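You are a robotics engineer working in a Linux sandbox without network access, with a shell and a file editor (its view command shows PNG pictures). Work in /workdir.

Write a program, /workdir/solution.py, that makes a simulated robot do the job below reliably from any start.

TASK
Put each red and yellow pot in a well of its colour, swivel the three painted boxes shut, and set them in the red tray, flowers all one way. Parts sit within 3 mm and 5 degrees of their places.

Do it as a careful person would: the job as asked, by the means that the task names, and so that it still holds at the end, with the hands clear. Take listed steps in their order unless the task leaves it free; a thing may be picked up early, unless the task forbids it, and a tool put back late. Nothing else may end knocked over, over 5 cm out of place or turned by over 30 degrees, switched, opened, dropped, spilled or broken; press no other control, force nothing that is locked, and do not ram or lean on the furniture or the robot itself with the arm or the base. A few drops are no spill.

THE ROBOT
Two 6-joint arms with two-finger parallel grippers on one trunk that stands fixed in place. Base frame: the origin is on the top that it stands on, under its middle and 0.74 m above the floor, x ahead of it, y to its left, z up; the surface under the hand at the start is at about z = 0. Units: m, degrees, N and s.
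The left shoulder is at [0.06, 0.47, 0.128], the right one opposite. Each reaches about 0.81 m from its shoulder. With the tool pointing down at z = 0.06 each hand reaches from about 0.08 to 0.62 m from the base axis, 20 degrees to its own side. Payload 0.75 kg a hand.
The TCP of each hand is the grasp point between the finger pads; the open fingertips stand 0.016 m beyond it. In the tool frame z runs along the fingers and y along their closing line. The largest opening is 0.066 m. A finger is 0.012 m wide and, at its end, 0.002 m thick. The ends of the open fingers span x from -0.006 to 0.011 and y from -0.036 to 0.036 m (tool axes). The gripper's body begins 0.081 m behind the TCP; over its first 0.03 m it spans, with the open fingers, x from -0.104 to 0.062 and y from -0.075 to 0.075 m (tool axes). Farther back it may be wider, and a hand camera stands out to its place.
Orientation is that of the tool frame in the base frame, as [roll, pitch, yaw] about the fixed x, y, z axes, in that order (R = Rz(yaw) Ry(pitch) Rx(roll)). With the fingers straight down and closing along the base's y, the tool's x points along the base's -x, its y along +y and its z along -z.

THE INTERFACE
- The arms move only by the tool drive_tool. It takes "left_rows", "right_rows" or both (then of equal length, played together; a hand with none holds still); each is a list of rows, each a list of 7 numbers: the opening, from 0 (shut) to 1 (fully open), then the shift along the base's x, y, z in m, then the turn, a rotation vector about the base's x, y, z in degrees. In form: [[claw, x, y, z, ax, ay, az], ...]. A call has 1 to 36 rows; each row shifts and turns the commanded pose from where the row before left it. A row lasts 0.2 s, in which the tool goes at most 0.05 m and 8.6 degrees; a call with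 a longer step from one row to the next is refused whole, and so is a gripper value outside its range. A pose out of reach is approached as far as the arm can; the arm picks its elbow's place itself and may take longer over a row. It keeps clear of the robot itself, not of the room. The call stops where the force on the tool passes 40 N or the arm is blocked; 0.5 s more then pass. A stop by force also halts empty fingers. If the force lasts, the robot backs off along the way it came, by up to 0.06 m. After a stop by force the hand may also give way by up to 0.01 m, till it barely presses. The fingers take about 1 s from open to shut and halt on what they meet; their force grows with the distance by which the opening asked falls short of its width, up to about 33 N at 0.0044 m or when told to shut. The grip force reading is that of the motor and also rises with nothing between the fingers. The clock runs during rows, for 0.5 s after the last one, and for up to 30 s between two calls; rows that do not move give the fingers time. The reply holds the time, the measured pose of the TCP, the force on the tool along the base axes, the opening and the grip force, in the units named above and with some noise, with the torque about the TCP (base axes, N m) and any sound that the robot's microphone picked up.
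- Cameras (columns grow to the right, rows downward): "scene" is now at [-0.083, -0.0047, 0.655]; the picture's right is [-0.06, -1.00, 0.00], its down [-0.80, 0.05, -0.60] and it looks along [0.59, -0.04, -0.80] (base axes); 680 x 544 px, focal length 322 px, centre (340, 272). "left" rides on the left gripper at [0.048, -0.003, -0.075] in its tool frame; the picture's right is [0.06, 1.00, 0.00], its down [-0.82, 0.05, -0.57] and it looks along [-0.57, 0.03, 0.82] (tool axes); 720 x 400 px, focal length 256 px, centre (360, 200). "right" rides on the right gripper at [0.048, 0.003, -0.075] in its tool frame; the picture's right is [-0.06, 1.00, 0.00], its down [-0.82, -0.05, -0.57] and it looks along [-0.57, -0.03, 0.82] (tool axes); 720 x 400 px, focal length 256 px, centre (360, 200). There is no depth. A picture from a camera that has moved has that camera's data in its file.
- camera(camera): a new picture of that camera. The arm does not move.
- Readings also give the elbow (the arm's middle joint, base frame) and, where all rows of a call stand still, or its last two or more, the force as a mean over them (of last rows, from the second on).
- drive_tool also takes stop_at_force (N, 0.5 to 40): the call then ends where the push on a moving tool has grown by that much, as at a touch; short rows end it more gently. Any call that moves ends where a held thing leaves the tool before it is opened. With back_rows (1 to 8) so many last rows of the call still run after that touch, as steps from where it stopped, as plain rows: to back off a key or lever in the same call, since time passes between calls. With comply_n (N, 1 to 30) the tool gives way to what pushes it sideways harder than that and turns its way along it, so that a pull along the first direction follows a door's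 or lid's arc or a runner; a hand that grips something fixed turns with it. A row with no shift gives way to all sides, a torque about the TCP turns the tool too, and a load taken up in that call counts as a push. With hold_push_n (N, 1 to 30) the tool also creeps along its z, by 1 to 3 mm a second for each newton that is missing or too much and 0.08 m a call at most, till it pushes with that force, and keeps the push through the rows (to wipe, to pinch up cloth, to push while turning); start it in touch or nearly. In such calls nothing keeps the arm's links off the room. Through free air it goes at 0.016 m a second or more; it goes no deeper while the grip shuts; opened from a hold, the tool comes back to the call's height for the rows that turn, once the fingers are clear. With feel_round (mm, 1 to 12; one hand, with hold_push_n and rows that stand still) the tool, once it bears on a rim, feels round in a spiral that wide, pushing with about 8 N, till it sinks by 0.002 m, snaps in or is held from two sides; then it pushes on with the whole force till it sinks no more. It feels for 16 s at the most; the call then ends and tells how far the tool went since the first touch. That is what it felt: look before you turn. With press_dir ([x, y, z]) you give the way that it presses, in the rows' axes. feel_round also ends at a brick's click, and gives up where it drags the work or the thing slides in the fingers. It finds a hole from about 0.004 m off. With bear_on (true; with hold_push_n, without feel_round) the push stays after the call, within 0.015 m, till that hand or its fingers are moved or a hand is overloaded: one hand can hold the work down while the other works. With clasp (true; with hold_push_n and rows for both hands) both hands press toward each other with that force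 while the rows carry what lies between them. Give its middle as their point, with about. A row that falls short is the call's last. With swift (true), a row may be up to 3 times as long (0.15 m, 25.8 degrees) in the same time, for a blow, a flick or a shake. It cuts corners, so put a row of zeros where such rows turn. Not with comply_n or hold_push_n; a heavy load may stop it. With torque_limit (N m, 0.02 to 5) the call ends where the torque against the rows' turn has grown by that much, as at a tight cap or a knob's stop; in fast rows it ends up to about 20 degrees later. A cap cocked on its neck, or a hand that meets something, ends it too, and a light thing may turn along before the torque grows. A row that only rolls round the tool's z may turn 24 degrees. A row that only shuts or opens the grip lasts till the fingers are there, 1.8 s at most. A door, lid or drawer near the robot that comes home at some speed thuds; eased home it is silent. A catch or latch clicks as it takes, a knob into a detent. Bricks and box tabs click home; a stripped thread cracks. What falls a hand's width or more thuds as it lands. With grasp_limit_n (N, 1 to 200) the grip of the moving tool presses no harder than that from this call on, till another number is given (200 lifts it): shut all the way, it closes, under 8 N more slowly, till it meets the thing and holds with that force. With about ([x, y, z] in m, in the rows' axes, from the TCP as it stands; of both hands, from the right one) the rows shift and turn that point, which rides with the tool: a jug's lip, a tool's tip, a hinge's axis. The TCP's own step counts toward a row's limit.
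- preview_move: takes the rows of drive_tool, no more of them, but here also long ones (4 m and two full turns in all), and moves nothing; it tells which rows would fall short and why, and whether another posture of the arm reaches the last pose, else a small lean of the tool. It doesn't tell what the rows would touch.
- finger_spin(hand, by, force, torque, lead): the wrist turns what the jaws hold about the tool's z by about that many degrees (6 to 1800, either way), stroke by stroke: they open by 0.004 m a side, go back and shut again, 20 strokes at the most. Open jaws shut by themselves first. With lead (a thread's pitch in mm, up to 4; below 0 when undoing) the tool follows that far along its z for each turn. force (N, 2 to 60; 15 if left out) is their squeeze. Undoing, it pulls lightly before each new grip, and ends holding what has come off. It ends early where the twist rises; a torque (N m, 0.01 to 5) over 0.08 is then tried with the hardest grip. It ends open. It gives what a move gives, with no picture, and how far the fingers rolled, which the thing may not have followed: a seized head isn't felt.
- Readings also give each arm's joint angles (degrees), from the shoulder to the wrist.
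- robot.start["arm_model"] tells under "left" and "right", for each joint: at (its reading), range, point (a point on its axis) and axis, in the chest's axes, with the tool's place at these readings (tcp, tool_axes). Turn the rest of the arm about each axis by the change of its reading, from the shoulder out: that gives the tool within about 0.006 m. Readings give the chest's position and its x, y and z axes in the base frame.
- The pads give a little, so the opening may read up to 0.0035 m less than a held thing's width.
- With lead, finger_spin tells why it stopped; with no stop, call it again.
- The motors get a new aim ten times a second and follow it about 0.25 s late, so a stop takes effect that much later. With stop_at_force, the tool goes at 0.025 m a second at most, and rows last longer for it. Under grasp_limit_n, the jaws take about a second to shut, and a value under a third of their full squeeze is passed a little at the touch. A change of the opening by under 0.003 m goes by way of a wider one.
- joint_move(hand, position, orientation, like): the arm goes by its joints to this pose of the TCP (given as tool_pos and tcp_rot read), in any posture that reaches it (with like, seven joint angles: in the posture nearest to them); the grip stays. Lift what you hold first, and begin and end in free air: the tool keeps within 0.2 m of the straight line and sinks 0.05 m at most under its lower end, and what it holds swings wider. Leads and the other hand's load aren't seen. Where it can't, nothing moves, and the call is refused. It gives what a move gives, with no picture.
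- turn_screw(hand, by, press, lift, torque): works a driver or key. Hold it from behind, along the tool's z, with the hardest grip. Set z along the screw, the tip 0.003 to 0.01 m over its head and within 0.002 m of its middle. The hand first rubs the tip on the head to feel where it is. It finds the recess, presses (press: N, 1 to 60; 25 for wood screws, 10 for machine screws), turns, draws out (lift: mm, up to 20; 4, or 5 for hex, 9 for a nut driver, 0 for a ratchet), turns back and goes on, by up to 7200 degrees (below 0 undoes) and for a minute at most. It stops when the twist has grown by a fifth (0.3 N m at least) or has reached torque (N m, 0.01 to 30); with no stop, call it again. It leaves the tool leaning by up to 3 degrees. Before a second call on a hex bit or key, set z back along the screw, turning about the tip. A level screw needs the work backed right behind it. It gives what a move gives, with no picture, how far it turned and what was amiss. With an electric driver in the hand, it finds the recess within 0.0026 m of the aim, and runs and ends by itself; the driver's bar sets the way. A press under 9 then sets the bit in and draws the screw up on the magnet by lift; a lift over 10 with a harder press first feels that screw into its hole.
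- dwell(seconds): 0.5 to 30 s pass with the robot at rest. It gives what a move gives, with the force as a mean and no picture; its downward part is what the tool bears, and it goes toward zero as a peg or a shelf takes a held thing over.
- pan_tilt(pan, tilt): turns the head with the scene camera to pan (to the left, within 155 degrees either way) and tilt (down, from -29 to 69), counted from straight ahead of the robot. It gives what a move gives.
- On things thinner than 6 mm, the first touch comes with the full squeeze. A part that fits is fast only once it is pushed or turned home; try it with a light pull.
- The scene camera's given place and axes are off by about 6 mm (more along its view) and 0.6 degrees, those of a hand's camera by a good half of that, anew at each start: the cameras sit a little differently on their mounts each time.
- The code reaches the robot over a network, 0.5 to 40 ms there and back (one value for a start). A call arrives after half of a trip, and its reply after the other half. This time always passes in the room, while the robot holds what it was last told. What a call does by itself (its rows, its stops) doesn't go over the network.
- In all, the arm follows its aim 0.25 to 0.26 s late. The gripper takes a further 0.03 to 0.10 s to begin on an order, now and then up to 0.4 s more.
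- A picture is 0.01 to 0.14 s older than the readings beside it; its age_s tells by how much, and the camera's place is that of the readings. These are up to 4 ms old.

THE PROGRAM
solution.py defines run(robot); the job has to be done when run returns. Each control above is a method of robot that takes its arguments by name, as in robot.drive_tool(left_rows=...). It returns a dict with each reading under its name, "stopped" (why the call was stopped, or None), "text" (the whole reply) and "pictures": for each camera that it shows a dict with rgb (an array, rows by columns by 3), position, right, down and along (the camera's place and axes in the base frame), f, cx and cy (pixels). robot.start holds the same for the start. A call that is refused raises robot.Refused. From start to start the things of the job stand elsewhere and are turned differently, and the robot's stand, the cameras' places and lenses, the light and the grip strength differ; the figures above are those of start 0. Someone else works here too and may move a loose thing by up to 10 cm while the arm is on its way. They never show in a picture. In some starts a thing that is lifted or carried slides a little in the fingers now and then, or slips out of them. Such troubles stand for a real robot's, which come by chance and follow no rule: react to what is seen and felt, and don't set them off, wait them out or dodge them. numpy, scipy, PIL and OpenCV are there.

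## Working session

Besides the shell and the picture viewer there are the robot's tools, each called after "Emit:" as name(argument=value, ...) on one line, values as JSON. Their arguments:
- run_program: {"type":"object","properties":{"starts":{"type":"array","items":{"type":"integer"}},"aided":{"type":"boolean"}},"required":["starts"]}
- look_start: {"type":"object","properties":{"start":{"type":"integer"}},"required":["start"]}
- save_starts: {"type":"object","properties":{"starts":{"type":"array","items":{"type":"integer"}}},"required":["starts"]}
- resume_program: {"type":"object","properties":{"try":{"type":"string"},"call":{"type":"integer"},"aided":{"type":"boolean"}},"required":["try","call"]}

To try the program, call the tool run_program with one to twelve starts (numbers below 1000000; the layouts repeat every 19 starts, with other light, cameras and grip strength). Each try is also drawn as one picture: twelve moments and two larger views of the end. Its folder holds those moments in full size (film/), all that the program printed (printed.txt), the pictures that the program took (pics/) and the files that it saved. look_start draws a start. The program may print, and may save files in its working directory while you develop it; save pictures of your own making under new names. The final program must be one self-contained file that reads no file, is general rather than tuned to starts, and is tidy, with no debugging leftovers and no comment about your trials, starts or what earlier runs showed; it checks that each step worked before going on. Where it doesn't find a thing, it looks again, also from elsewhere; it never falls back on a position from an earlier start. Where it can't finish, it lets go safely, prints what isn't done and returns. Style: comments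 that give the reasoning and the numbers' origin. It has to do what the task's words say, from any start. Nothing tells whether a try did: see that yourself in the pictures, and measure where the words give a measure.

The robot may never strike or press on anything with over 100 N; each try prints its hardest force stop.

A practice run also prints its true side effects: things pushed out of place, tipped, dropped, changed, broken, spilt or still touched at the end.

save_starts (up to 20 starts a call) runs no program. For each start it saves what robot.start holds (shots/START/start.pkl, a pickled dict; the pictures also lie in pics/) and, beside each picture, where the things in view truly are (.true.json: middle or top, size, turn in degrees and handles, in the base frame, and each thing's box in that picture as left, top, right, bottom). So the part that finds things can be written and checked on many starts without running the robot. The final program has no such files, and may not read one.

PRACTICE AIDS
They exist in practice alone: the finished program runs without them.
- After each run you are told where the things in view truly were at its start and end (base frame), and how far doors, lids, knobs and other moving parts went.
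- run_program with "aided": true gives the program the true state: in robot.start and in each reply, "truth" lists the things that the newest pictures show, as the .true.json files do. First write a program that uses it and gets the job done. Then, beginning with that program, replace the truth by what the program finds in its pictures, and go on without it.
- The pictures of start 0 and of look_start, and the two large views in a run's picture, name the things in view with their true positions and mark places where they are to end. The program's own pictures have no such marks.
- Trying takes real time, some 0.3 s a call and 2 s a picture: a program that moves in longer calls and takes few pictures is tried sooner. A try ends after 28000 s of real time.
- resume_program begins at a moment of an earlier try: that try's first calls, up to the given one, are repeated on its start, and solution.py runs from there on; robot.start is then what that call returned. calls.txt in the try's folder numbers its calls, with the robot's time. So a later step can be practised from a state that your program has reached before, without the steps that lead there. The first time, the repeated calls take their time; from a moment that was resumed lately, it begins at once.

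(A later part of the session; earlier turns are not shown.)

```bash
cd /workdir/dev; cat job.py table.py things.py shapes.py
```

```text
HEAD_POSES = [dict(pan=pan, tilt=tilt) for pan, tilt in ((0, 55), (12, 60), (-12, 60), (0, 48))]
PATIENCE = 24           # steps in a row without progress; the longest honest detour takes about ten


class Job(Hands):
    """Surveys the table, does the next step, and so on: pots first, then the lids, then the tray."""

    def __init__(self, robot):
        super().__init__(robot)
        self.calibrated = set()
        self.dropped = []       # where pots have slipped out of a hand

    def survey(self):
        for arm in self.arms:
            self.park(arm)
        picture = self.robot.camera(camera="scene")["pictures"]["scene"]
        view = View(picture)
        self.table.survey(view)
        dev_survey(view, self.table, picture)  # DEV

    def calibrate(self, arm):
        """Looks at the nearest box or the tray, with the wrist turned different ways, teach the arm's errors."""
        self.calibrated.add(arm)
        thing = min(self.table.boxes + [self.table.tray], key=lambda thing: abs(arm.polar(thing.at)[1] - 0.35))
        bearing, radius = arm.polar(thing.at)
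        tip = thing.at + 0.075 * UP - max(radius - 0.53, 0.0) * rz(bearing)[:, 0]
        arm.claw = FULL_OPENING
        for twist in (-0.8, 0.8):
            pose = tip, attitude(bearing + twist)
            if self.planner.merits(arm, [pose], FULL_OPENING, self.table.blocks())[0] > 0:
                self.travel(arm, pose)
                self.first_sight(arm, thing)
        log("error", np.degrees(arm.error[:6]), arm.error[6:9] * 1000, np.degrees(arm.error[9:]))  # DEV

    def hunt_step(self):
        table = self.table
        while any(table.missing(colour) > 0 for colour in WELL_X):
            spot = table.hiding_place(self.dropped)
            if spot is None:
                return None
            table.searched |= np.linalg.norm(CELLS - spot, axis=2) < 0.02
            look = self.planner.look_at(spot)
            if look:
                return self.hunt, spot, *look
        return None

    def pot_step(self):
        table, planner = self.table, self.planner
        pots = [pot for pot in table.pots if table.wanted(pot.colour)]
        for pot in (pot for pot in pots if pot.quarters):
            move = best_of(planner.turn_up(arm, pot) for arm in self.arms)
            if move:
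                return self.turn_up, move
            move = planner.aside(pot)
            if move:
                return self.carry_aside, move
        pots = [pot for pot in pots if not pot.quarters]
        grips = {(arm, pot): planner.grips(arm, pot) for arm in self.arms for pot in pots}
        empty = {colour: [box for box in table.boxes if not box.filled[colour]] for colour in WELL_X}

        def fills(arm, pot, grips):
            return best_of(planner.into_well(arm, pot, grips, box) for box in empty[pot.colour])

        # A box that leaves the fingers no room beside a pot is moved first, while it is still empty.
        for pot in pots:
            if max((merit for arm in self.arms for merit, _ in grips[arm, pot]), default=-1) < 0.1:
                box = min(table.boxes, key=lambda box: gap_to(box.blocks(), pot.at))
                move = gap_to(box.blocks(), pot.at) < 0.045 and planner.aside(box)
                if move:
                    return self.carry_aside, move
        moves = []
        for (arm, pot), options in grips.items():
            move = fills(arm, pot, options)
            if move:
                # A pot that only this arm reaches goes first; that spares handing it over later.
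                move.merit += 0.5 * (not all(grips[other, pot] for other in self.arms))
                moves.append(move)
        if moves:
            return self.fill, best_of(moves)
        for pot in sorted(pots, key=lambda pot: abs(pot.at[1])):
            move = planner.aside(pot, lambda arm, place: fills(arm, pot, [(1.0, POT_GRIPS[0])] if place is None else planner.grips(arm, place)))
            if move:
                return self.carry_aside, move
        for box in (box for boxes in empty.values() for box in boxes):
            move = pots and planner.aside(box)
            if move and move.target.apart(box) > 0.02:
                return self.carry_aside, move
        return None

    def lid_step(self):
        boxes = [box for box in self.table.boxes if not box.shut]
        pushes = [(push, box) for box in boxes for push in (self.planner.push(arm, box) for arm in self.arms) if push]
        if pushes:
            push, box = max(pushes, key=lambda pair: pair[0][0])
            return self.shut, box, *push[1:]
        for box in boxes:
            move = self.planner.aside(box, lambda arm, place: place is None or self.planner.push(arm, place))
            if move:
                return self.carry_aside, move
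        return None

    def tray_step(self):
        planner = self.planner
        # A box that came into a pocket unchecked is looked at first; the others once more at the very end.
        for box in self.table.boxes:
            due = not box.seated or all(other.seated for other in self.table.boxes)
            look = box.pocket is not None and not box.confirmed and due and planner.look_down(box)
            if look:
                return self.look_over, box, *look
        boxes = [box for box in self.table.boxes if not box.seated]
        boxes = [box for box in boxes if box.on_tray] or boxes          # one that lies on the tray is in the others' way
        move = best_of(planner.into_pocket(arm, box, planner.grips(arm, box)) for box in boxes for arm in self.arms)
        if move:
            return self.seat, move
        for box in boxes:
            move = planner.aside(box, lambda arm, place: place is None or planner.into_pocket(arm, place, planner.grips(arm, place)))
            if move:
                return self.carry_aside, move
        return None

    def undone(self):
        table = self.table
        boxes = table.boxes + table.unseen
        counts = [(table.wanted(colour), COLOUR_NAME[colour] + " pot(s) not in a well") for colour in WELL_X]
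        counts += [(3 - sum(box.shut for box in boxes), "lid(s) not shut"), (3 - sum(box.seated for box in table.boxes), "box(es) not in the tray")]
        return [item for item in counts if item[0]]

    def next_step(self):
        table = self.table
        if len(table.boxes) < 3 or table.tray is None:
            return None
        for arm in self.arms:
            if arm not in self.calibrated:
                return self.calibrate, arm
        for box in table.boxes:
            look = not box.checked and self.planner.look_down(box)
            if look:
                return self.look_into, box, *look
        if any(table.wanted(colour) for colour in WELL_X):
            return self.hunt_step() or self.pot_step()
        if not all(box.shut for box in table.boxes):
            return self.lid_step()
        return self.tray_step()

    def recover(self, trouble):
        print("Setback:", trouble)
        log("TROUBLE", trouble, "" if isinstance(trouble, Trouble) else __import__("traceback").format_exc())  # DEV
        if self.bound_for:
            self.planner.snags.append(self.bound_for)
        if isinstance(trouble, Slip):
            self.dropped.append(trouble.load)
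            self.table.searched[:] = False
        for arm in self.arms:
            self.put_back(arm)

    def work(self):
        least, idle, looks = np.inf, 0, 0
        self.robot.pan_tilt(**HEAD_POSES[0])
        while idle < PATIENCE and looks < 2 * len(HEAD_POSES):
            idle += 1
            try:
                self.survey()
                left = sum(count for count, _ in self.undone())
                if left < least:
                    least, idle, looks = left, 0, 0
                step = self.next_step()
                if step:
                    dev_step(step)  # DEV
                    step[0](*step[1:])
                elif not left:
                    return
                else:       # something is not found, or no way to it: look again from elsewhere
                    looks += 1
                    self.table.searched[:] = False
                    self.robot.pan_tilt(**HEAD_POSES[looks % len(HEAD_POSES)])
                    log("LOOK ELSEWHERE", self.undone())  # DEV
            except Exception as trouble:    # whatever it was, the load is set down and the table looked at afresh
                self.recover(trouble)


def run(robot):
    dev_start(robot)  # DEV
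    job = Job(robot)
    job.work()
    undone = ["%d %s" % item for item in job.undone()]
    print("Not done: " + "; ".join(undone) if undone else "Done.")
def robot_blocks():
    """The head's pole with its foot, and each arm's turret with its plate, as the cameras show them."""
    def post(x, y, radius, top):
        return np.array([x, y, 0.0]), 0.0, np.zeros(2), radius, top

    return [post(0, 0, 0.052, 0.06), post(0, 0, 0.035, 1.0)] + [
        post(0.06, y, radius, top) for y in (-0.47, 0.47) for radius, top in ((0.115, 0.016), (0.1, 0.19))]


class Table:
    """Where the things of the job stand, and how much room the others leave, as the scene camera last saw it."""

    def __init__(self):
        self.boxes, self.pots, self.tray = [], [], None
        self.unseen = []            # boxes that are known but were not found this time
        self.doubtful = []          # blobs that may be partly hidden pots
        self.spotted = []           # pots that a hand's camera found and the scene camera may not see
        self.toppled = []           # pots that a hand's camera found not to stand upright
        self.searched = np.zeros(CELLS.shape[:2], bool)     # cells that a hand's camera has searched for pots
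        self.clear = np.ones((1, len(MAP_X), len(MAP_Y)), np.float32)

    def things(self):
        return self.boxes + self.pots + ([self.tray] if self.tray else [])

    def wanted(self, colour):
        return 3 - sum(box.filled[colour] for box in self.boxes + self.unseen)

    def note(self, pot, seen):
        """Keep in mind how a close look showed a pot to lie; None if it has been taken away."""
        self.toppled = [other for other in self.toppled if other.apart(pot) > 0.02]
        if seen and seen.quarters:
            self.toppled.append(seen.moved(pot.at))

    def survey(self, view):
        backdrop = find_backdrop(view)
        self.allowed = (distance_to(backdrop) > 0.012) & (gap_to(robot_blocks(), CELLS) > 0.005)
        self.survey_boxes(view, self.survey_tray(view))
        if self.tray:
            self.tray.hide_in(view, 1)
        self.survey_pots(view)
        self.unswept = ~swept(view)
        for thing in self.things():
            thing.hide_in(view, 3)
        self.map_clutter(view, backdrop)

    def survey_tray(self, view):
        """Finds the tray, and returns the boxes that were left in its pockets and whose lids still show there."""
        before, self.tray = self.tray, find_tray(view, self.allowed)
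        if not (before and self.tray):
            return []
        self.tray.yaw = wrap(self.tray.yaw + np.pi * (np.cos(self.tray.yaw - before.yaw) < 0))
        lid = np.vstack([along(rectangle(BOX_HALF - inset, LID_TOP), 0.008)[0] for inset in (0.004, 0.010)])
        stayed = []
        for box in self.boxes:
            there = box.following(before, self.tray)
            if box.pocket is not None and box.shut and among(view.labels(view.project(there.world(lid))), PALE).mean() > 0.7:
                stayed.append(box)
                box.at, box.yaw = there.at, there.yaw
        return stayed

    def survey_boxes(self, view, stayed):
        for box in stayed:
            box.hide_in(view, 1)
        known, count = [box for box in self.boxes + self.unseen if box not in stayed], 3 - len(stayed)
        found = find_boxes(view, self.allowed, {round(max(box.lid, 0.0) * 5) / 5 for box in known} or {LID_OPEN}, count) if count else []
        if len(found) < count or any(box.rating < 0.82 for box in found):
            found = find_boxes(view, self.allowed, np.radians([0, 12, 25, 40, 55, 70, 85, 100, 115, 130]), count)
        # What close looks have shown of a box goes over to the one found that has changed least from it.
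        slots = known + [None] * (count - len(known))
        order = min(itertools.permutations(slots), key=lambda order: sum(
            0.2 if old is None else box.apart(old) + 0.05 * abs(box.lid - old.lid) for box, old in zip(found, order)))
        for box, old in zip(found, order):
            if old:
                box.filled, box.checked, box.shut = old.filled, old.checked, old.shut and box.lid < 0.15
                if box.shut:
                    box.lid = 0.0
            box.hide_in(view, 1)
            self.relate(box)
        self.boxes, self.unseen = stayed + found, [old for old in order[len(found):] if old]

    def relate(self, box):
        """Whether a box is in a pocket, which then places it better than the picture does, or lies on the tray otherwise."""
        if self.tray:
            box.on_tray = gap_to(self.tray.blocks(), box.world(prism(BOX_HALF, 0.0, 0.0))).min() < -0.008
            for index in range(3):
                if np.linalg.norm((self.tray.pocket(index) - box.at)[:2]) < 0.012 and abs(np.sin(box.yaw - self.tray.yaw)) < 0.15:
                    box.pocket, box.at = index, self.tray.pocket(index)
                    box.yaw = wrap(self.tray.yaw + np.pi * (np.cos(box.yaw - self.tray.yaw) < 0))
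        if box.on_tray and box.pocket is None:
            box.at[2] = TRAY_TOP - 0.004

    def survey_pots(self, view):
        self.pots, self.doubtful = [], []
        self.spotted = [pot for pot in self.spotted
                        if (view.labels(view.project(pot.world(ring(0.008, POT_H / 2, 8)))) == TABLE).mean() < 0.7]
        for colour in WELL_X:
            blobs = find_pots(view, self.allowed, colour)
            # The brass nut and the red bead are the nearest look-alikes; their edges fit far worse.
            sure = [pot for pot in blobs if pot.rating > (0.75 if pot.share > 0.68 else 0.92)]
            sure += [pot for pot in self.spotted if pot.colour == colour and all(pot.apart(other) > 0.025 for other in sure)]
            self.pots += [next((other.moved(pot.at) for other in self.toppled if pot.apart(other) < 0.02), pot) for pot in sure]
            self.doubtful += [pot for pot in blobs if all(pot.apart(other) > 0.025 for other in sure)]

    def missing(self, colour):
        return self.wanted(colour) - sum(pot.colour == colour for pot in self.pots)

    def hiding_place(self, near):
        """The likeliest place that is left for a missing pot, or None: a blob of its colour or a patch of table that
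        no camera has seen, best by a box or by the places given."""
        bodies = [block for thing in self.things() for block in thing.blocks()[:1]] + robot_blocks()
        hidden = self.unswept & self.allowed & (gap_to(bodies, CELLS) > 0.013) & (self.clear[0] > 0.008)
        size = cv2.blur((hidden & ~self.searched).astype(np.float32), (7, 7))
        for blob in self.doubtful:
            if self.missing(blob.colour) > 0:
                hidden[cell_of(blob.at)], size[cell_of(blob.at)] = True, 1.0 + blob.rating
        reach = np.minimum(*(np.linalg.norm(CELLS - [0.06, y, 0.0], axis=2) for y in (-0.47, 0.47)))
        away = gap_to([block for box in self.boxes for block in box.blocks()] + [block for thing in near for block in thing.blocks()], CELLS)
        merit = np.where(hidden & ~self.searched & (size > 0.08) & (reach < 0.66) & (CELLS[..., 0] > 0.0),
                         size - 15 * np.maximum(away, 0), -np.inf)
        return CELLS[np.unravel_index(merit.argmax(), merit.shape)] if merit.max() > -np.inf else None

    def map_clutter(self, view, backdrop):
        """For each layer, the distance to whatever else hides the table. Such a thing may stand as tall as the
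        picture allows, except that the leaflets lean back. Dark pixels are the robot itself or shadows."""
        def strange(z):
            return among(view.labels(view.project(CELLS + z * UP)), (OTHER, WOOD, RED, YELLOW, WHITE))

        cloth = np.argwhere(view.labels(view.project(CELLS)) == TABLE)[:, ::-1].astype(np.int32)
        on_table = cv2.fillConvexPoly(np.zeros(backdrop.shape, np.uint8), cv2.convexHull(cloth), 1) > 0
        solid = strange(0.0) & on_table & ~backdrop & (CELLS[..., 0] > 0.0) & (gap_to(robot_blocks(), CELLS) > 0.02)
        solid = cv2.morphologyEx(solid.astype(np.uint8), cv2.MORPH_OPEN, np.ones((3, 3), np.uint8)) > 0
        behind_foot = np.cumsum(backdrop, 0) * CELL
        layers = []
        for z in np.arange(0, 0.3, LEVEL):
            solid &= strange(z)
            layers.append(distance_to(solid | (backdrop & (behind_foot > LEAFLET_LEAN * z))))
        self.clear = np.minimum(np.array(layers + [np.ones_like(layers[0])]), 1.0)

    def blocks(self, without=()):
        return robot_blocks() + [block for thing in self.things() if thing not in without for block in thing.blocks()]

    def room(self, points, blocks):
        """Distance of each point from the nearest obstacle."""
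        layer = np.clip(points[..., 2] / LEVEL, 0, len(self.clear) - 1).astype(int)
        return np.minimum(self.clear[(layer,) + cell_of(points)], gap_to(blocks, points))
class Thing:
    """A part of the job: the middle of its foot, its turn about the vertical and, for a box, its lid's angle."""
    round, on_tray = False, False
    yaw_spread, handicap = 0.1, 0       # for edge fits: how well its yaw is guessed, and how many edge points it must be ahead

    def __init__(self, at, yaw=0.0, lid=0.0):
        self.at, self.yaw, self.lid = np.array(at, float), yaw, lid

    def world(self, points):
        return points @ rz(self.yaw).T + self.at

    def local(self, points):
        return (points - self.at) @ rz(self.yaw)

    def moved(self, at, yaw=None, lid=None):
        other = copy.copy(self)
        Thing.__init__(other, at, self.yaw if yaw is None else yaw, self.lid if lid is None else lid)
        return other

    def following(self, before, after):
        """This thing as it would stand if it went along with another, from before to after."""
        return self.moved(after.world(before.local(self.at)), self.yaw + after.yaw - before.yaw)

    def apart(self, other):
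        return np.linalg.norm(self.at[:2] - other.at[:2])

    def facing(self, view):
        return self

    def guises(self):
        """Other ways in which it may stand at this place."""
        return []

    def hide_in(self, view, margin):
        for solid in self.solids():
            seen = (self.world(solid) - view.place) @ view.axes.T
            if seen[:, 2].min() > 0.02:
                pixels = view.pixel(seen)
                view.hide(pixels[hull(pixels)], margin)


class Box(Thing):
    name, width, least_share = "box", 2 * BOX_HALF[1], 0.5

    def __init__(self, at, yaw=0.0, lid=0.0):
        super().__init__(at, yaw, lid)
        self.filled = {RED: False, YELLOW: False}       # these three are set only by a close look
        self.checked = True                             # false while it is unknown what its wells hold
        self.shut = False
        self.seated = False
        self.confirmed = False                          # seen seated since a hand was last among the pockets
        self.pocket = None                              # the pocket that it is in or over
        self.on_tray = False

    def probes(self, gap):
        return box_probes(self.lid, gap)

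    def edges(self, view, R, t, lid):
        return box_edges(view, R, t, lid, 0.0 if self.pocket is None else TRAY_TOP - POCKET_FLOOR)

    def solids(self):
        return [BODY, swivel(LID, self.lid)]

    def skin(self):
        """Points round its underside."""
        return np.vstack([along(rectangle(BOX_HALF, 0.0), 0.016)[0], rectangle(BOX_HALF, 0.0),
                          swivel(np.vstack([along(rectangle(BOX_HALF, BOX_TOP), 0.016)[0], rectangle(BOX_HALF, BOX_TOP)]), self.lid)])

    def blocks(self):
        """What the hands must keep clear of: (middle, yaw, half sizes, rounding, top)."""
        return [(self.at, self.yaw, BOX_HALF, 0.0, self.at[2] + BOX_TOP),
                (self.world(swivel(np.zeros(3), self.lid)), self.yaw + self.lid, BOX_HALF, 0.0, self.at[2] + LID_TOP)]

    def facing(self, view):
        """A shut box has the same outline both ways round; the flower tells which is right."""
        petals = ring(0.008, 0.0, 16) + FLOWER
        if self.lid < 0.15 and view.redness(self.world(petals * [-1, 1, 1])) > view.redness(self.world(petals)) + 0.05:
            return self.moved(self.at, wrap(self.yaw + np.pi))
        return self

    def well(self, colour, z):
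        return self.world(np.array([WELL_X[colour], 0.0, z]))


class Tray(Thing):
    name, least_share = "tray", 0.45
    taken = ()                          # the pockets that hold a box

    def probes(self, gap):
        return tray_probes(gap, self.taken)

    def edges(self, view, R, t, lid):
        return tray_edges(view, R, t)

    def solids(self):
        return [TRAY]

    def blocks(self):
        return [(self.at, self.yaw, TRAY_HALF, 0.0, TRAY_TOP)]

    def walls(self):
        """Its rim and dividers, for a hand that reaches into a pocket."""
        end, side = (TRAY_HALF[0] - POCKET_HALF[0]) / 2, (POCKET_Y[2] - 2 * POCKET_HALF[1]) / 2
        walls = [((s * (TRAY_HALF[0] - end), 0.0), (end, TRAY_HALF[1])) for s in (-1, 1)]
        walls += [((0.0, s * POCKET_Y[2] / 2), (TRAY_HALF[0], side)) for s in (-3, -1, 1, 3)]
        return [(self.world(np.r_[middle, 0.0]), self.yaw, np.array(half), 0.0, TRAY_TOP) for middle, half in walls]

    def pocket(self, index):
        return self.world(np.array([0.0, POCKET_Y[index], POCKET_FLOOR]))


class Pot(Thing):
    """A pot that has been dropped may lie on its side (one quarter turn from upright, its mouth toward its yaw)
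    or stand on its head (two)."""
    round, width, least_share = True, 2 * POT_R, 0.55

    def __init__(self, at, colour, quarters=0, yaw=0.0, in_well=False):
        super().__init__(at, yaw)
        self.colour, self.quarters, self.in_well, self.name = colour, quarters, in_well, COLOUR_NAME[colour] + " pot"
        self.middle = np.array([0.0, 0.0, POT_R if quarters == 1 else POT_H / 2])
        self.yaw_spread, self.handicap = (0.1, 6) if quarters == 1 else (1e-4, 0)

    def posed(self, points):
        return (points - [0.0, 0.0, POT_H / 2]) @ turn([0.0, self.quarters * np.pi / 2, 0.0]).T + self.middle

    def guises(self):
        return [Pot(self.at, self.colour, quarters) for quarters in (0, 2)] + [
            Pot(self.at, self.colour, 1, yaw) for yaw in np.radians(np.arange(0, 360, 22.5))]

    def probes(self, gap):
        return pot_probes(self.colour)

    def edges(self, view, R, t, lid):
        return pot_edges(view, R, t, self)

    def solids(self):
        return [self.posed(POT)]

    def skin(self):
        return ring(POT_R, 0.0, 10)

    def blocks(self):
        return [(self.at, 0.0, np.zeros(2), POT_R, self.at[2] + 2 * self.middle[2])]
# Dimensions of the parts in metres, measured in close pictures. A box's x runs from its yellow
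# well to its red one; the lid opens counter-clockwise about the pivot, and its flower ends up at +x.
BOX_HALF = np.array([0.0494, 0.0239])
BOX_TOP, LID_TOP = 0.0263, 0.0327
PIVOT = np.array([-0.0451, -0.0194, 0.0])
LID_OPEN = np.radians(130.0)
FLOWER = np.array([0.024, 0.0, LID_TOP])
WELL_X = {RED: 0.0229, YELLOW: -0.0229}
WELL_R, RING_R, WELL_FLOOR = 0.0198, 0.0221, 0.0025
POT_R, POT_H, MOUTH_R, RIM_R = 0.0165, 0.017, 0.0098, 0.013
TRAY_HALF = np.array([0.066, 0.108])               # x along the pockets, y across them
TRAY_TOP, POCKET_FLOOR = 0.016, 0.004
POCKET_HALF = np.array([0.0507, 0.0253])
POCKET_Y = (-0.068, 0.0, 0.068)
STRIPE_X, STRIPE_HALF = 0.0591, np.array([0.0012, 0.100])


def ring(radius, z, count, x=0.0):
    a = np.arange(count) * 2 * np.pi / count
    return np.c_[x + radius * np.cos(a), radius * np.sin(a), np.full(count, z)]


def rectangle(half, z, centre=(0.0, 0.0), corner=0.0):
    """Counter-clockwise corner points; rounded corners get three points each."""
    points = []
    for k, sign in enumerate([(1, 1), (-1, 1), (-1, -1), (1, -1)]):
        for a in (np.pi / 2 * (k + np.array([0.0, 0.5, 1.0])) if corner else [0.0]):
            points.append(centre + sign * (half - corner) + corner * np.array([np.cos(a), np.sin(a)]))
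    return np.c_[points, np.full(len(points), z)]


def prism(half, low, high, corner=0.0):
    return np.vstack([rectangle(half, low, corner=corner), rectangle(half, high, corner=corner)])


def along(polygon, spacing):
    """Points spread along a closed polygon, and the polygon's direction at each."""
    points, directions = [], []
    for a, b in zip(polygon, np.roll(polygon, -1, 0)):
        count = int(round(np.linalg.norm(b - a) / spacing))
        if count:
            points.append(a + (b - a) * ((np.arange(count) + 0.5) / count)[:, None])
            directions.append(np.tile(unit(b - a), (count, 1)))
    if not points:
        return np.zeros((0, 3)), np.zeros((0, 3))
    return np.vstack(points), np.vstack(directions)


def swivel(points, lid):
    """Points of the shut lid, carried round the pivot to the opening angle."""
    return (points - PIVOT) @ rz(lid).T + PIVOT


BODY = prism(BOX_HALF, 0.0, BOX_TOP)
LID = prism(BOX_HALF + 0.0003, BOX_TOP + 0.0003, LID_TOP, corner=0.004)
TRAY = prism(TRAY_HALF, 0.0, TRAY_TOP)
POT = np.vstack([ring(r, z, 40) for r, z in
                 [(0.012, 0.0), (0.015, 0.003), (0.0163, 0.006), (POT_R, 0.0085), (0.0163, 0.011), (0.015, 0.0145), (RIM_R, POT_H)]])
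```

```bash
cd /workdir/dev; cat plan.py survey.py hand.py; cat s.sh l.sh m.py c.py debug.py
```

```text
HOVER = 0.06            # the first look is from this far above a grip, where a whole box is in view
SHUT = np.radians(2.0)  # a lid counts as shut within this; the task allows 5 degrees
YAWS = np.radians(np.arange(0, 360, 15))
# Where the closed fingers bear on an opened lid: 75 mm from the pivot, at the lid's middle height.
PUSH = np.array([0.030, BOX_HALF[1] + 0.007, 0.030])


class Grip:
    """How a hand takes a thing: the point that its axis passes through, its yaw from the thing's, its lean,
    its opening on the way down, and its lean on letting go. Grips of one family carry the thing alike."""

    def __init__(self, point, yaw, lean, opening, cost, family, release=None):
        self.point, self.yaw, self.lean, self.opening = np.array(point), yaw, np.radians(lean), opening
        self.release = self.lean if release is None else np.radians(release)
        self.cost, self.family = cost + 0.012 * abs(lean), family

    def pose(self, thing, lean=None):
        R = attitude(thing.yaw + self.yaw, self.lean if lean is None else lean)
        return thing.world(self.point) + 0.0035 * R[:, 2], R        # the pads reach past the point


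# A pot is held round its belly, from any side. A box is held across its width, above the tray's rim
# and best a little toward the camera, which then sees the near end and the tray beyond it.
POT_GRIPS = [Grip((0, 0, POT_H / 2), yaw, lean, opening, cost, lean)
             for yaw in YAWS for lean in (0, 12, 24, 34) for opening, cost in ((0.048, 0.0), (0.041, 0.25))]
# To turn a pot, the hand leans both ways as far as its body stays 20 mm clear of the table. A lying pot
# rights itself from 30 degrees on, so a smaller lean will do where room is short.
INVERTED_GRIPS = [Grip((0, 0, POT_H / 2), yaw, lean, 0.048, 0.0, (yaw, lean), release)
                  for yaw in YAWS for lean, release in ((-35, 50), (46, -38))]
LYING_GRIPS = [Grip((0, 0, POT_R), yaw, lean, 0.052, cost, (yaw, lean), release)
               for yaw, lean, release, cost in ((0.0, -38, 46, 0.0), (0.0, -15, 46, 0.5), (np.pi, 50, -35, 0.0), (np.pi, 25, -35, 0.5))]
BOX_GRIPS = [Grip((x * np.cos(yaw), 0, z), yaw, lean, opening, a + b + c, (yaw, lean))
             for yaw in (0.0, np.pi) for lean in (0, 10, -10, 20, -20, 32, -32)
             for x, a in ((-0.014, 0.0), (0.0, 0.1), (0.014, 0.15), (-0.028, 0.3))
             for z, b in ((0.0175, 0.0), (0.0235, 0.3)) for opening, c in ((0.063, 0.0), (0.056, 0.2))]


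class Move:
    """An arm takes a thing to a target, which may be given relative to an anchor: a box or the tray."""

    def __init__(self, merit, arm, thing, grip, target, anchor):
        self.merit, self.arm, self.thing, self.grip, self.target, self.anchor = merit, arm, thing, grip, target, anchor


def push_path(box, yaw, lean):
    """Poses of the closed fingers, from beside the lid round its arc. The box turns along by
    about a seventh of the way, so the arc goes on beyond shut."""
    R = attitude(yaw, lean)
    angles = np.linspace(box.lid, -0.08 - 0.07 * box.lid, 4 + int(box.lid / 0.11))
    points = [swivel(PUSH + [0, 0.012, 0], box.lid)] + [swivel(PUSH, angle) for angle in angles]
    return [(box.world(point) + 0.008 * R[:, 2], R) for point in points]


def sweep(lid):
    """Points that a lid and the fingers behind it pass through in shutting."""
    rim = np.array([[0.052, y, BOX_TOP + 0.003] for y in (-0.025, 0.0, 0.025)] + [[0.0, 0.025, BOX_TOP + 0.003], [0.03, 0.05, BOX_TOP + 0.003]])
    return np.vstack([swivel(rim, angle) for angle in np.linspace(-0.3, lid, 3 + int(max(lid, 0) / 0.2))])


class Planner:
    """Chooses the hand, grip and places that leave the most room."""

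    def __init__(self, table, arms):
        self.table, self.arms = table, arms
        self.snags = []         # (arm, pose) where a step failed; a new try keeps away from them

    def merits(self, arm, poses, openings, blocks):
        """1 for a pose with room and reach to spare, less for tight ones, minus infinity for impossible ones."""
        tips, turns = np.array([p for p, _ in poses]), np.array([R for _, R in poses])
        yaws = np.arctan2(-turns[:, 0, 1], turns[:, 1, 1])
        twist = np.abs(wrap(yaws - arm.polar(tips)[0]))
        stretch = arm.stretch(tips + HOVER * UP, turns)
        # The scene camera misplaces things by up to 15 mm; the hand must still reach them then.
        possible = (stretch < STRETCH - 0.018) & (twist < 2.75)
        room = np.zeros(len(poses))
        if possible.any():
            hands = np.array([hand_points(opening) for opening in np.broadcast_to(openings, len(poses))[possible]])
            room[possible] = self.table.room(tips[possible, None] + hands @ turns[possible].transpose(0, 2, 1), blocks).min(1)
        merit = np.minimum(room / 0.014, 1.0) - 8 * np.maximum(stretch - 0.55, 0) - 0.04 * twist
        for other, (tip, R) in self.snags:
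            if other is arm:
                merit -= 0.4 * ((np.linalg.norm((tips - tip)[:, :2], axis=1) < 0.04) & (np.abs(wrap(yaws - heading(R))) < 0.4))
        return np.where(room > 0.003, merit, -np.inf)

    @staticmethod
    def first_reachable(arm, merits, poses):
        """The best pose that the arm reaches with its wrist well bent, so that it gets there without flipping over."""
        for k in np.argsort(-merits)[:12]:
            if merits[k] == -np.inf:
                break
            angles = [arm.solve(raised(poses[k], by)) for by in (0.0, HOVER)]
            if all(q is not None and abs(q[3]) < 1.3 and q[4] > 0.35 for q in angles):
                return k
        return None

    def grips(self, arm, thing, grips=None):
        """The best grip of each family, with its merit."""
        grips = grips or (POT_GRIPS if thing.round else BOX_GRIPS)
        poses = [grip.pose(thing) for grip in grips]
        merits = self.merits(arm, poses, [grip.opening for grip in grips], self.table.blocks([thing, self.table.tray] if thing.on_tray else [thing]))
        merits -= [grip.cost for grip in grips]
        best = []
        for family in dict.fromkeys(grip.family for grip in grips):
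            k = self.first_reachable(arm, np.where([grip.family == family for grip in grips], merits, -np.inf), poses)
            if k is not None:
                best.append((merits[k], grips[k]))
        return best

    def move(self, arm, thing, grips, targets, anchor=None):
        """The best move to one of the targets, given as (cost, the thing as it shall stand), or None."""
        blocks = self.table.blocks([thing, anchor]) + (anchor.blocks()[1:] if anchor else [])
        best = None
        for merit, grip in sorted(grips, key=lambda pair: -pair[0]) if targets else []:
            if best and best.merit >= merit + 1:
                break
            poses = [grip.pose(target, grip.release) for _, target in targets]
            merits = merit + self.merits(arm, poses, thing.width + 0.007, blocks) - [cost for cost, _ in targets]
            k = self.first_reachable(arm, merits, poses)
            if k is not None and (best is None or merits[k] > best.merit):
                best = Move(merits[k], arm, thing, grip, targets[k][1], anchor)
        return best

    def into_well(self, arm, pot, grips, box):
        """The pot's foot, which stands 5 mm out of the fingers, ends 2.5 mm down the well. The camera sees
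        the box best along its length."""
        mouth = box.well(pot.colour, BOX_TOP - 0.0025)
        moves = [self.move(arm, pot, [(merit, grip)], [(0.15 * abs(np.sin(yaw - box.yaw)), pot.moved(mouth, yaw - grip.yaw))
                                                       for yaw in box.yaw + YAWS], box) for merit, grip in grips]
        return best_of(moves)

    def into_pocket(self, arm, box, grips):
        """The middle pocket comes first, as on the leaflet; the first box sets the flowers' direction."""
        tray, placed = self.table.tray, [other for other in self.table.boxes if other is not box and other.pocket is not None]
        yaws = [yaw for yaw in (tray.yaw, tray.yaw + np.pi) if all(np.cos(yaw - other.yaw) > 0 for other in placed if other.seated)]
        free = [index for index in range(3) if all(other.pocket != index for other in placed)]
        targets = [(0.0 if index == 1 else 0.3, box.moved(tray.pocket(index), yaw)) for index in free for yaw in yaws]
        return self.move(arm, box, grips, targets, tray)

    def free_places(self, thing, arms, near=None, wanted=0.05):
        """Free places for a thing within easy reach of these arms, as targets, the best first."""
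        blocks = self.table.blocks([thing])
        low, high = (self.table.room(CELLS + z * UP, blocks) for z in (0.0, BOX_TOP + 0.003))
        spots = CELLS[::4, ::4].reshape(-1, 3)
        reach = np.array([arm.polar(spots)[1] for arm in arms])
        good = (reach.max(0) < 0.565) & (reach.min(0) > 0.2) & (spots[:, 0] > 0.07) & (np.abs(spots[:, 1] - 0.08) < 0.38)
        spots, reach = spots[good], reach.max(0)[good]
        near = thing.at if near is None else near
        yaws = [0.0] if thing.round else thing.yaw + YAWS
        costs = []
        for yaw in yaws:
            room = low[cell_of(spots[:, None] + thing.skin() @ rz(yaw).T)].min(1)
            if thing.lid > 0.2:
                room = np.minimum(room, 0.012 + high[cell_of(spots[:, None] + sweep(thing.lid) @ rz(yaw).T)].min(1)
                                  + 1.0 * (not thing.filled[RED] or not thing.filled[YELLOW]))
            costs.append(np.where(room > 0.018, 25 * np.maximum(wanted - room, 0) + np.linalg.norm(spots - near, axis=1)
                                  + 6 * np.maximum(reach - 0.51, 0) + 0.05 * abs(wrap(yaw - thing.yaw)), np.inf))
        costs, places = np.array(costs), []
        while len(places) < 40 and costs.min() < np.inf:
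            row, k = np.unravel_index(costs.argmin(), costs.shape)
            places.append((costs[row, k], thing.moved(spots[k], yaws[row])))
            alike = np.abs(wrap(np.array(yaws) - yaws[row])) < 0.3
            costs[np.ix_(alike, np.linalg.norm(spots - spots[k], axis=1) < 0.025)] = np.inf
        return places

    def aside(self, thing, usable=lambda arm, place: True):
        """A move to a free place that passes the test for some arm: the same one or, failing that, the other."""
        grips = {arm: self.grips(arm, thing) for arm in self.arms}
        for hand_over in (False, True):
            moves = []
            for arm in (arm for arm in self.arms if grips[arm]):
                taker = self.arms[1 - self.arms.index(arm)] if hand_over else arm
                if not usable(taker, None):
                    continue
                for cost, place in self.free_places(thing, {arm, taker}):
                    turns = [(cost, place.moved(place.at, yaw)) for yaw in YAWS] if thing.round else [(cost, place)]
                    move = self.move(arm, thing, grips[arm], turns)
                    if move and self.supposing(thing, place, lambda: usable(taker, place)):
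                        moves.append(move)
                        if sum(other.arm is arm for other in moves) >= 3:
                            break
            if moves:
                return best_of(moves)
        return None

    def turn_up(self, arm, pot):
        """A quarter turn that ends at a roomy place, where the next one can start."""
        grips = sorted(self.grips(arm, pot, LYING_GRIPS if pot.quarters == 1 else INVERTED_GRIPS), key=lambda pair: -pair[0])[:4]
        targets = [(cost, Pot(place.at, pot.colour, pot.quarters - 1, yaw))
                   for cost, place in self.free_places(pot, [arm], wanted=0.09)[:8] for yaw in YAWS] if grips else []
        return self.move(arm, pot, grips, targets)

    def look_down(self, box):
        """The best (arm, pose) from which to look into both wells of a box, or None."""
        options = []
        for arm in self.arms:
            bearing, radius = arm.polar(box.at)
            tip = box.at + 0.085 * UP - max(radius - 0.56, 0.0) * rz(bearing)[:, 0]
            turns = [(yaw, lean) for yaw in box.yaw + YAWS[::2] for lean in (0.0, 0.25)]
            poses = [(tip - 0.015 * rz(yaw)[:, 0] * (lean > 0), attitude(yaw, lean)) for yaw, lean in turns]
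            merits = self.merits(arm, poses, FULL_OPENING, self.table.blocks()) - [0.2 * abs(np.cos(yaw - box.yaw)) + lean for yaw, lean in turns]
            k = self.first_reachable(arm, merits, poses)
            if k is not None:
                options.append((merits[k], arm, poses[k]))
        return max(options, key=lambda option: option[0])[1:] if options else None

    def look_at(self, spot):
        """The (arm, pose) from which most of a pot at this spot would show past the boxes, or None."""
        pot = ring(0.012, POT_H / 2, 8) + spot
        views = list(itertools.product(YAWS, (0.0, 0.06, 0.12, 0.17), (0.055, 0.08)))
        poses = [(spot + z * UP - back * rz(yaw)[:, 0], attitude(yaw, 0.25 * (back > 0.1))) for yaw, back, z in views]
        options = []
        for arm in self.arms:
            rays = np.array([tip + R @ (arm.mount - TIP) for tip, R in poses])[:, None] - pot
            blocked = np.zeros(rays.shape[:2], bool)
            for z in (0.012, 0.019, BOX_TOP, 0.03, LID_TOP):
                crossings = (pot + rays * (z - POT_H / 2) / rays[..., 2:]) * [1, 1, 0]
                blocked |= gap_to([box.blocks()[int(z > BOX_TOP)] for box in self.table.boxes], crossings) < 0.002
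            merits = self.merits(arm, poses, FULL_OPENING, self.table.blocks()) - 2 * blocked.mean(1) - [back for _, back, _ in views]
            k = self.first_reachable(arm, merits, poses)
            if k is not None:
                options.append((merits[k], arm, poses[k]))
        return max(options, key=lambda option: option[0])[1:] if options else None

    def supposing(self, thing, place, question):
        """The answer to a question if the thing stood at that place."""
        things = self.table.pots if thing.round else self.table.boxes
        index = things.index(thing)
        things[index], place.pocket, place.on_tray = place, None, False
        try:
            return question()
        finally:
            things[index] = thing

    def push(self, arm, box):
        """The best (merit, arm, yaw, lean) to push a lid shut with, or None."""
        blocks = self.table.blocks([box])
        if self.table.room(box.world(sweep(box.lid)), blocks).min() < 0.008:
            return None
        bearing, options = arm.polar(box.at)[0], []
        for yaw, lean in itertools.product(bearing + np.radians([0, 45, -45, 90, -90, 135, -135]), np.radians([0, 15, 30])):
            path = push_path(box, yaw, lean)
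            poses = path[:1] + path[1::2] + path[-1:]
            options.append((self.merits(arm, poses, 0.0, blocks).min() - 0.6 * lean, arm, yaw, lean, poses))
        for merit, arm, yaw, lean, poses in sorted(options, key=lambda option: -option[0])[:4]:
            if merit > -np.inf and all(arm.solve(pose) is not None for pose in poses):
< truncated lines 246-266 >
...ansform((~mask).astype(np.uint8), cv2.DIST_L2, 5) * CELL


def find_backdrop(view):
    """Cells behind the foot of a leaflet or the wall: there the table is covered over at least
    0.12 by 0.26 m, which is more than any part of the job covers."""
    covered = (view.labels(view.project(CELLS)) != TABLE) & (CELLS[..., 0] > 0.3)
    size = (int(0.26 / CELL) | 1, int(0.12 / CELL) | 1)
    core = cv2.blur(covered.astype(np.float32), size) > 0.985
    return covered & (cv2.dilate(core.astype(np.uint8), np.ones(size[::-1], np.uint8)) > 0)


def swept(view):
    """Cells where no pot stands, because it would cover cloth that the picture shows."""
    return cv2.blur((view.labels(view.project(CELLS + [0, 0, POT_H / 2])) == TABLE).astype(np.float32), (5, 5)) > 0.2


def peaks(ratings, spots, apart, count):
    """Indices of the best-rated spots that lie apart from each other."""
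    chosen, ratings = [], ratings.copy()
    while len(chosen) < count and len(ratings) and ratings.max() > 0:
        chosen.append(ratings.argmax())
        ratings[np.linalg.norm(spots - spots[chosen[-1]], axis=1) < apart] = 0
    return chosen


def spots_showing(view, allowed, classes, z, radius, share, step):
    """Allowed cells round which, at this height, at least the given share has these colours."""
    shown = among(view.labels(view.project(CELLS + [0, 0, z])), classes).astype(np.float32)
    good = allowed & (cv2.blur(shown, (int(2 * radius / CELL) | 1,) * 2) >= share)
    return CELLS[::step, ::step][good[::step, ::step]]


def polish(view, thing, radius, turn_range):
    """The best-rated place and turn near those of the thing, and that rating."""
    spots = grid(thing.at, radius, radius / 4, thing.at[2])
    ratings, yaws = search(view, thing.probes(view.fringe()), spots, thing.yaw + np.linspace(-1, 1, 7 if turn_range else 1) * turn_range)
    best = ratings > ratings.max() - 0.02
    return thing.moved(spots[best].mean(0), yaws[best].mean()), ratings.max()


def likely(view, thing, radius, turn_range, count):
    """Several well-rated places and turns near those of the thing, as (rating, thing), the best first."""
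    spots = grid(thing.at, radius, 0.004, thing.at[2])
    turns = [0.0] if thing.round else np.linspace(-turn_range, turn_range, 5 + 2 * int(turn_range / 0.1))
    ratings, yaws = search(view, thing.probes(view.fringe()), spots, thing.yaw + np.array(turns))
    return [(ratings[k], thing.moved(spots[k], yaws[k])) for k in peaks(ratings, spots, 0.006, count)]


def settle(view, thing):
    """The thing with its edges fitted to the scene picture, and the share of them that fit."""
    def pose(x):
        return view.axes @ rz(x[2]), view.axes @ (np.r_[x[:2], thing.at[2]] - view.place), x[3]

    fit = Fit(view, thing.edges, pose, np.r_[thing.at[:2], thing.yaw, thing.lid],
              np.diag([0.004, 0.004, 0.08, 0.1]) ** 2, (3, 2, 1.5, 1.5))
    return thing.moved(np.r_[fit.x[:2], thing.at[2]], wrap(fit.x[2]), fit.x[3]), fit.share


def find_boxes(view, allowed, lids, count):
    """Up to so many boxes, with their lids near one of these angles."""
    near_wood = among(view.labels(view.project(CELLS + [0, 0, BOX_TOP])), PALE).astype(np.float32)
    allowed = allowed & (cv2.blur(near_wood, (15, 15)) > 0.12)
    spots = spots_showing(view, allowed, set(VISIBLE) - {TABLE}, BOX_TOP, 0.014, 0.75, 2)
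    found = []
    for lid in lids if len(spots) else []:
        ratings, yaws = search(view, box_probes(lid, view.fringe()), spots, np.radians(np.arange(0, 360, 7.5)))
        for k in peaks(ratings, spots, 0.03, 7):
            box, _ = polish(view, Box(spots[k], yaws[k], lid), 0.006, 0.1)
            box, rating = polish(view, box, 0.003, 0.04)
            if rating > 0.62:
                box, box.share = settle(view, box.facing(view))
                box.rating = rating
                # A lid alone passes for a shut box, so an open one is credited with its larger area.
                if box.share > 0.42:
                    found.append(((rating - 0.5) * box.share * (1 + np.clip(box.lid, 0, 1.2)), box))
    boxes = []
    for _, box in sorted(found, key=lambda pair: -pair[0]):
        middles = np.array([block[0] for block in box.blocks()])
        if len(boxes) < count and all(gap_to(other.blocks(), middles).min() > 0.012 for other in boxes):
            boxes.append(box)
    return boxes


def find_tray(view, allowed):
    spots = spots_showing(view, allowed, (RED,), TRAY_TOP, 0.08, 0.08, 2)
    if not len(spots):
        return None
    ratings, yaws = search(view, tray_probes(view.fringe()), spots, np.radians(np.arange(-90, 90, 5)))
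    tray, rating = polish(view, Tray(spots[ratings.argmax()], yaws[ratings.argmax()]), 0.008, 0.06)
    tray, tray.share = settle(view, tray)
    tray.rating = rating
    return tray if rating > 0.45 else None


def find_pots(view, allowed, colour):
    """Everything that looks like a pot of this colour, the likeliest first."""
    spots = spots_showing(view, allowed, (colour,), POT_H / 2, 0.012, 0.2, 1)
    pots = []
    for k in peaks(rate(view, pot_probes(colour), spots, 0.0), spots, 0.026, 8):
        pot, rating = polish(view, Pot(spots[k], colour), 0.004, 0.0)
        pot, pot.share = settle(view, pot)
        pot.rating = rating
        if rating > 0.3:
            pots.append(pot)
    return sorted(pots, key=lambda pot: -pot.rating)


def gap_to(blocks, points):
    """Distance of each point from the nearest block; below zero inside one."""
    gap = np.full(points.shape[:-1], 1.0)
    for middle, yaw, half, rounding, top in blocks:
        beyond = np.abs((points[..., :2] - middle[:2]) @ rz(yaw)[:2, :2]) - half
        flat = np.hypot(*np.moveaxis(np.maximum(beyond, 0), -1, 0)) + np.minimum(beyond.max(-1), 0) - rounding
        gap = np.minimum(gap, np.maximum(flat, points[..., 2] - top))
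    return gap
# The fingers in the tool's frame, measured in the hand cameras' pictures: their ends, and how
# their edges run per metre of height above the end.
TIP_Z, TIP_NEAR, TIP_FAR, TIP_THICK = 0.016, 0.0088, -0.0017, 0.002
TIP = np.array([(TIP_NEAR + TIP_FAR) / 2, 0.0, TIP_Z])      # midway between the fingertips
OUTER_EDGE, INNER_EDGE = np.array([0.21, 0.42, -1.0]), np.array([-0.365, 0.10, -1.0])


def finger_outline(opening, side):
    """One finger's contour as its camera sees it, from the knuckle round the tip and back."""
    near, far = np.array([TIP_NEAR, opening / 2, TIP_Z]), np.array([TIP_FAR, opening / 2, TIP_Z])
    knuckle = near + [0, 0.0005, 0] + 0.054 * OUTER_EDGE
    points = [knuckle + [0, 0.08, 0], knuckle, near + [0, 0.0005, 0], near, far, far + 0.085 * INNER_EDGE,
              far + 0.085 * INNER_EDGE + [0, 0.2, 0]]
    return np.array(points) * [1, side, 1]


def locate_mount(view, place, axes, opening):
    """The hand camera's true place in the tool's frame, from the open fingertips in its picture."""
    light = cv2.GaussianBlur(view.rgb.max(2), (0, 0), 0.7)
    points, normals = [], []
    for side in (-1, 1):
        _, knuckle, outer, near, far, root, _ = finger_outline(opening, side)
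        for a, b in ((outer + 0.25 * (knuckle - outer), outer), (near, far), (far, far + 0.15 * (root - far))):
            line = a + (b - a) * np.linspace(0.1, 0.9, 12)[:, None]
            way = unit(np.diff(view.pixel((np.array([a, b]) - place) @ axes.T), axis=0)[0])
            points.append(line)
            normals.append(np.tile(side * np.array([-way[1], way[0]]), (12, 1)))
    points, normals = np.vstack(points), np.vstack(normals)

    def contrast(shifts, gap):
        at = view.pixel((points - place - shifts[:, None]) @ axes.T)
        outside, inside = (map_coordinates(light, (at + s * gap * normals)[..., ::-1].transpose(2, 0, 1), order=1)
                           for s in (1, -1))
        return np.tanh(np.log((outside + 5) / (inside + 5)) / 1.5).mean(1)

    best = np.zeros(3)
    for radius, gap in ((0.012, 3.0), (0.002, 1.2), (0.0004, 0.8)):     # the mount is off by a few millimetres
        steps = np.linspace(-radius, radius, 17)
        shifts = best + np.stack(np.meshgrid(steps, steps, steps), -1).reshape(-1, 3)
        ratings = contrast(shifts, gap)
        best = shifts[ratings.argmax()]
    return place + best, ratings.max()


@functools.lru_cache(maxsize=64)
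def finger_points(millimetres):
    points = []
    for h in (0.0, 0.006, 0.012, 0.02, 0.03, 0.045, 0.06, 0.08):
        near, far = TIP_NEAR - TIP[0] + OUTER_EDGE[0] * h, TIP_FAR - TIP[0] + INNER_EDGE[0] * h
        inner = millimetres / 2000
        outer = inner + TIP_THICK + min(OUTER_EDGE[1] * h, 0.024)       # the flare ends at the knuckle
        points += [(x, side * y, -h) for side in (-1, 1)
                   for x, y in ((near, outer), (0.0, outer), (far, outer), (near, inner), (far, inner))]
    return np.array(points)


# The gripper's body within the spans that the task gives, split up as the other hand's camera shows
# it: the rail, the camera, the bracket opposite the camera, and the wrist.
HAND_BODY = np.vstack([along(rectangle(np.array(half), -h, (x, 0.0)), 0.028)[0] for half, h, x in [
    ((0.035, 0.078), 0.095, 0.0), ((0.035, 0.078), 0.125, 0.0), ((0.018, 0.025), 0.082, 0.044),
    ((0.04, 0.04), 0.097, -0.068), ((0.05, 0.045), 0.135, -0.09), ((0.045, 0.045), 0.19, 0.0), ((0.045, 0.045), 0.25, 0.0)]])


def hand_points(opening):
    """Points on the outside of a hand, from its fingertips in the tool's axes."""
    return np.vstack([finger_points(int(round(opening * 1000))), HAND_BODY])
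#!/bin/bash
# one line per run: steps and troubles
for d in "$@"; do echo "== $d: $(grep -E 'STEP|TROUBLE|ON RIM|LOOK ELSE' /workdir/runs/$d/log.txt | sed -E 's/^ *([0-9]+) STEP ([a-z_]+) (left|right)? ?.*/\2/; s/^ *([0-9]+) (TROUBLE|LOOK ELSEWHERE) (.*)/[t\1 \3]/; s/^ *([0-9]+) ON RIM.*/RIM\1/' | cut -c1-70 | tr '\n' ' ')"; done
#!/bin/bash
# l.sh RUN t0 t1 [drive]: the log between two times
awk -v a=$2 -v b=$3 '$1>=a && $1<=b' /workdir/runs/$1/log.txt | ( [ -n "$4" ] && cat || grep -v "  drive" ) | sed -E 's/ +/ /g; s/ z \[.*//' | cut -c1-${W:-200}
# mosaic of debug pictures: m.py RUNDIR n n n ...
import sys,cv2,numpy as np
d=sys.argv[1]; ims=[]
for n in sys.argv[2:]:
    im=cv2.imread(f'/workdir/runs/{d}/d/{int(n):03d}.jpg')
    if im.shape[0]!=400:
        im=im[130:530]; im=np.hstack([im,np.zeros((400,40,3),np.uint8)])
    ims.append(im)
if len(ims)%2 and len(ims)>1: ims.append(np.zeros_like(ims[0]))
cv2.imwrite('/workdir/v/a.png',ims[0] if len(ims)==1 else np.vstack([np.hstack(ims[i:i+2]) for i in range(0,len(ims),2)]))
# crops of raw pictures: c.py RUN:n:x0:y0:w:h ...   (scaled x2)
import sys,cv2,pickle,numpy as np
ims=[]
for a in sys.argv[1:]:
    d,n,*b=a.split(':'); x,y,w,h=map(int,b) if b else (240,0,240,240)
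    r=pickle.load(open(f'/workdir/runs/{d}/d/{int(n):03d}.pkl','rb')); im=cv2.imdecode(r['png'],1)[...,::-1]
    ims.append(cv2.resize(im[y:y+h,x:x+w],(400,400),interpolation=cv2.INTER_CUBIC))
while len(ims)%3 and len(ims)>3: ims.append(np.zeros_like(ims[0]))
cv2.imwrite('/workdir/v/a.png',np.vstack([np.hstack(ims[i:i+3]) for i in range(0,len(ims),3)]))
import os
np.set_printoptions(precision=1, suppress=True, linewidth=200)
DEV = dict(n=0, t=0.0, f=None, im=None, cpu=time.process_time())
def log(*a):
    if DEV['f'] is None: DEV['f'] = open('log.txt', 'w')
    print('%5.0f' % DEV['t'], *a, file=DEV['f'], flush=True)
def dev_start(robot):
    os.makedirs('d', exist_ok=True)
    for name in ('drive_tool', 'dwell'):
        def wrapped(f=getattr(robot, name), **k):
            r = f(**k); DEV['t'] = r['t']; return r
        try: setattr(robot, name, wrapped)
        except Exception as e: print(e)
def dev_picture(arm, view, picture):
    DEV['n'] += 1; DEV['im'] = np.ascontiguousarray(picture['rgb'][..., ::-1]).copy(); DEV['name'] = 'd/%03d' % DEV['n']
    cv2.imwrite(DEV['name'] + '.jpg', DEV['im'])
    pickle.dump(dict(png=cv2.imencode('.png', picture['rgb'])[1], pic={k: v for k, v in picture.items() if k != 'rgb'}, place=view.place, axes=view.axes, side=arm.side, q=arm.q, error=arm.error, doubt=arm.doubt, opening=arm.opening, mount=arm.mount, optics=arm.optics,
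                     hold=arm.hold if arm.load else None, load=arm.load and (arm.load.name, arm.load.lid)), open(DEV['name'] + '.pkl', 'wb'))
def dev_fit(name, view, edges, pose, fit, x):
    log('  fit #%d' % DEV['n'], name, 'share %.2f n %d' % (fit.share, fit.found), x)
    R, t, lid = pose(fit.x)
    for kind, pts, w, ol in edges(view, R, t, lid):
        for u in view.pixel((swivel(pts, lid) if ol else pts) @ R.T + t):
            if np.abs(u).max() < 2000 and view.labels(u) != HIDDEN: cv2.circle(DEV['im'], tuple(int(v) for v in np.rint(u * 16)), 14, (255, 0, 255) if 'hold' in name else (255, 128, 0), -1, cv2.LINE_AA, 4)
    cv2.putText(DEV['im'], '#%d t%.0f' % (DEV['n'], DEV['t']), (125, 14), 0, 0.5, (255, 255, 255)); cv2.imwrite(DEV['name'] + '.jpg', DEV['im'])
def dev_survey(view, table, picture):
    DEV['n'] += 1; im = np.ascontiguousarray(picture['rgb'][..., ::-1]).copy()
    for z, c in ((0, (255, 0, 255)),):
        u = np.rint(view.project(CELLS[table.clear[z] == 0])).astype(int); u = u[(u[:, 0] >= 0) & (u[:, 0] < im.shape[1]) & (u[:, 1] >= 0) & (u[:, 1] < im.shape[0])]; im[u[:, 1], u[:, 0], 1] = 0
    for t in table.things() + table.doubtful:
        for s in t.solids():
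            p = view.project(t.world(s)); cv2.polylines(im, [np.rint(p[hull(p)]).astype('i4')], True, (0, 0, 0) if t in table.doubtful else (255, 255, 0), 1)
    cv2.putText(im, '#%d t%.0f' % (DEV['n'], DEV['t']), (125, 180), 0, 0.5, (255, 0, 0)); cv2.imwrite('d/%03d.jpg' % DEV['n'], im)
    pickle.dump(dict(png=cv2.imencode('.png', picture['rgb'])[1], pic={k: v for k, v in picture.items() if k != 'rgb'}, side='scene',
        boxes=[(b.at, b.yaw, b.lid, dict(b.filled), b.shut, b.seated) for b in table.boxes]), open('d/%03d.pkl' % DEV['n'], 'wb'))
    log('SURVEY #%d cpu %.0f' % (DEV['n'], time.process_time() - DEV['cpu']), ' '.join('%s(%.0f,%.0f%s|%.2f %.2f)' % (t.name[0], *t.at[:2] * 1000, '' if t.round else ',%.0f' % np.degrees(t.yaw) + (',l%.0f%s%s%s%s' % (np.degrees(t.lid), 'R' * int(t.filled[RED]), 'Y' * int(t.filled[YELLOW]), 'S' * int(t.shut), 'T' * int(t.seated)) if t.name == 'box' else ''), getattr(t, 'rating', 0), getattr(t, 'share', 0)) for t in table.things()))
def describe(step):
    m = step[1]
    if isinstance(m, Move): return '%s %s %s (%.0f,%.0f)->(%.0f,%.0f) merit %.2f grip x%.0f z%.0f yaw %.0f lean %.0f open %.0f' % (step[0].__name__, m.arm.side, m.thing.name, *m.thing.at[:2] * 1000, *m.target.at[:2] * 1000, m.merit, m.grip.point[0] * 1000, m.grip.point[2] * 1000, np.degrees(m.grip.yaw), np.degrees(m.grip.lean), m.grip.opening * 1000)
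    return step[0].__name__ + ' ' + ' '.join(getattr(a, 'side', None) or (str(a.at[:2] * 1000) if hasattr(a, 'at') else str(np.round(a, 2)) if isinstance(a, (float, np.ndarray)) else '') for a in step[1:])
def dev_step(step): log('STEP', describe(step))
```

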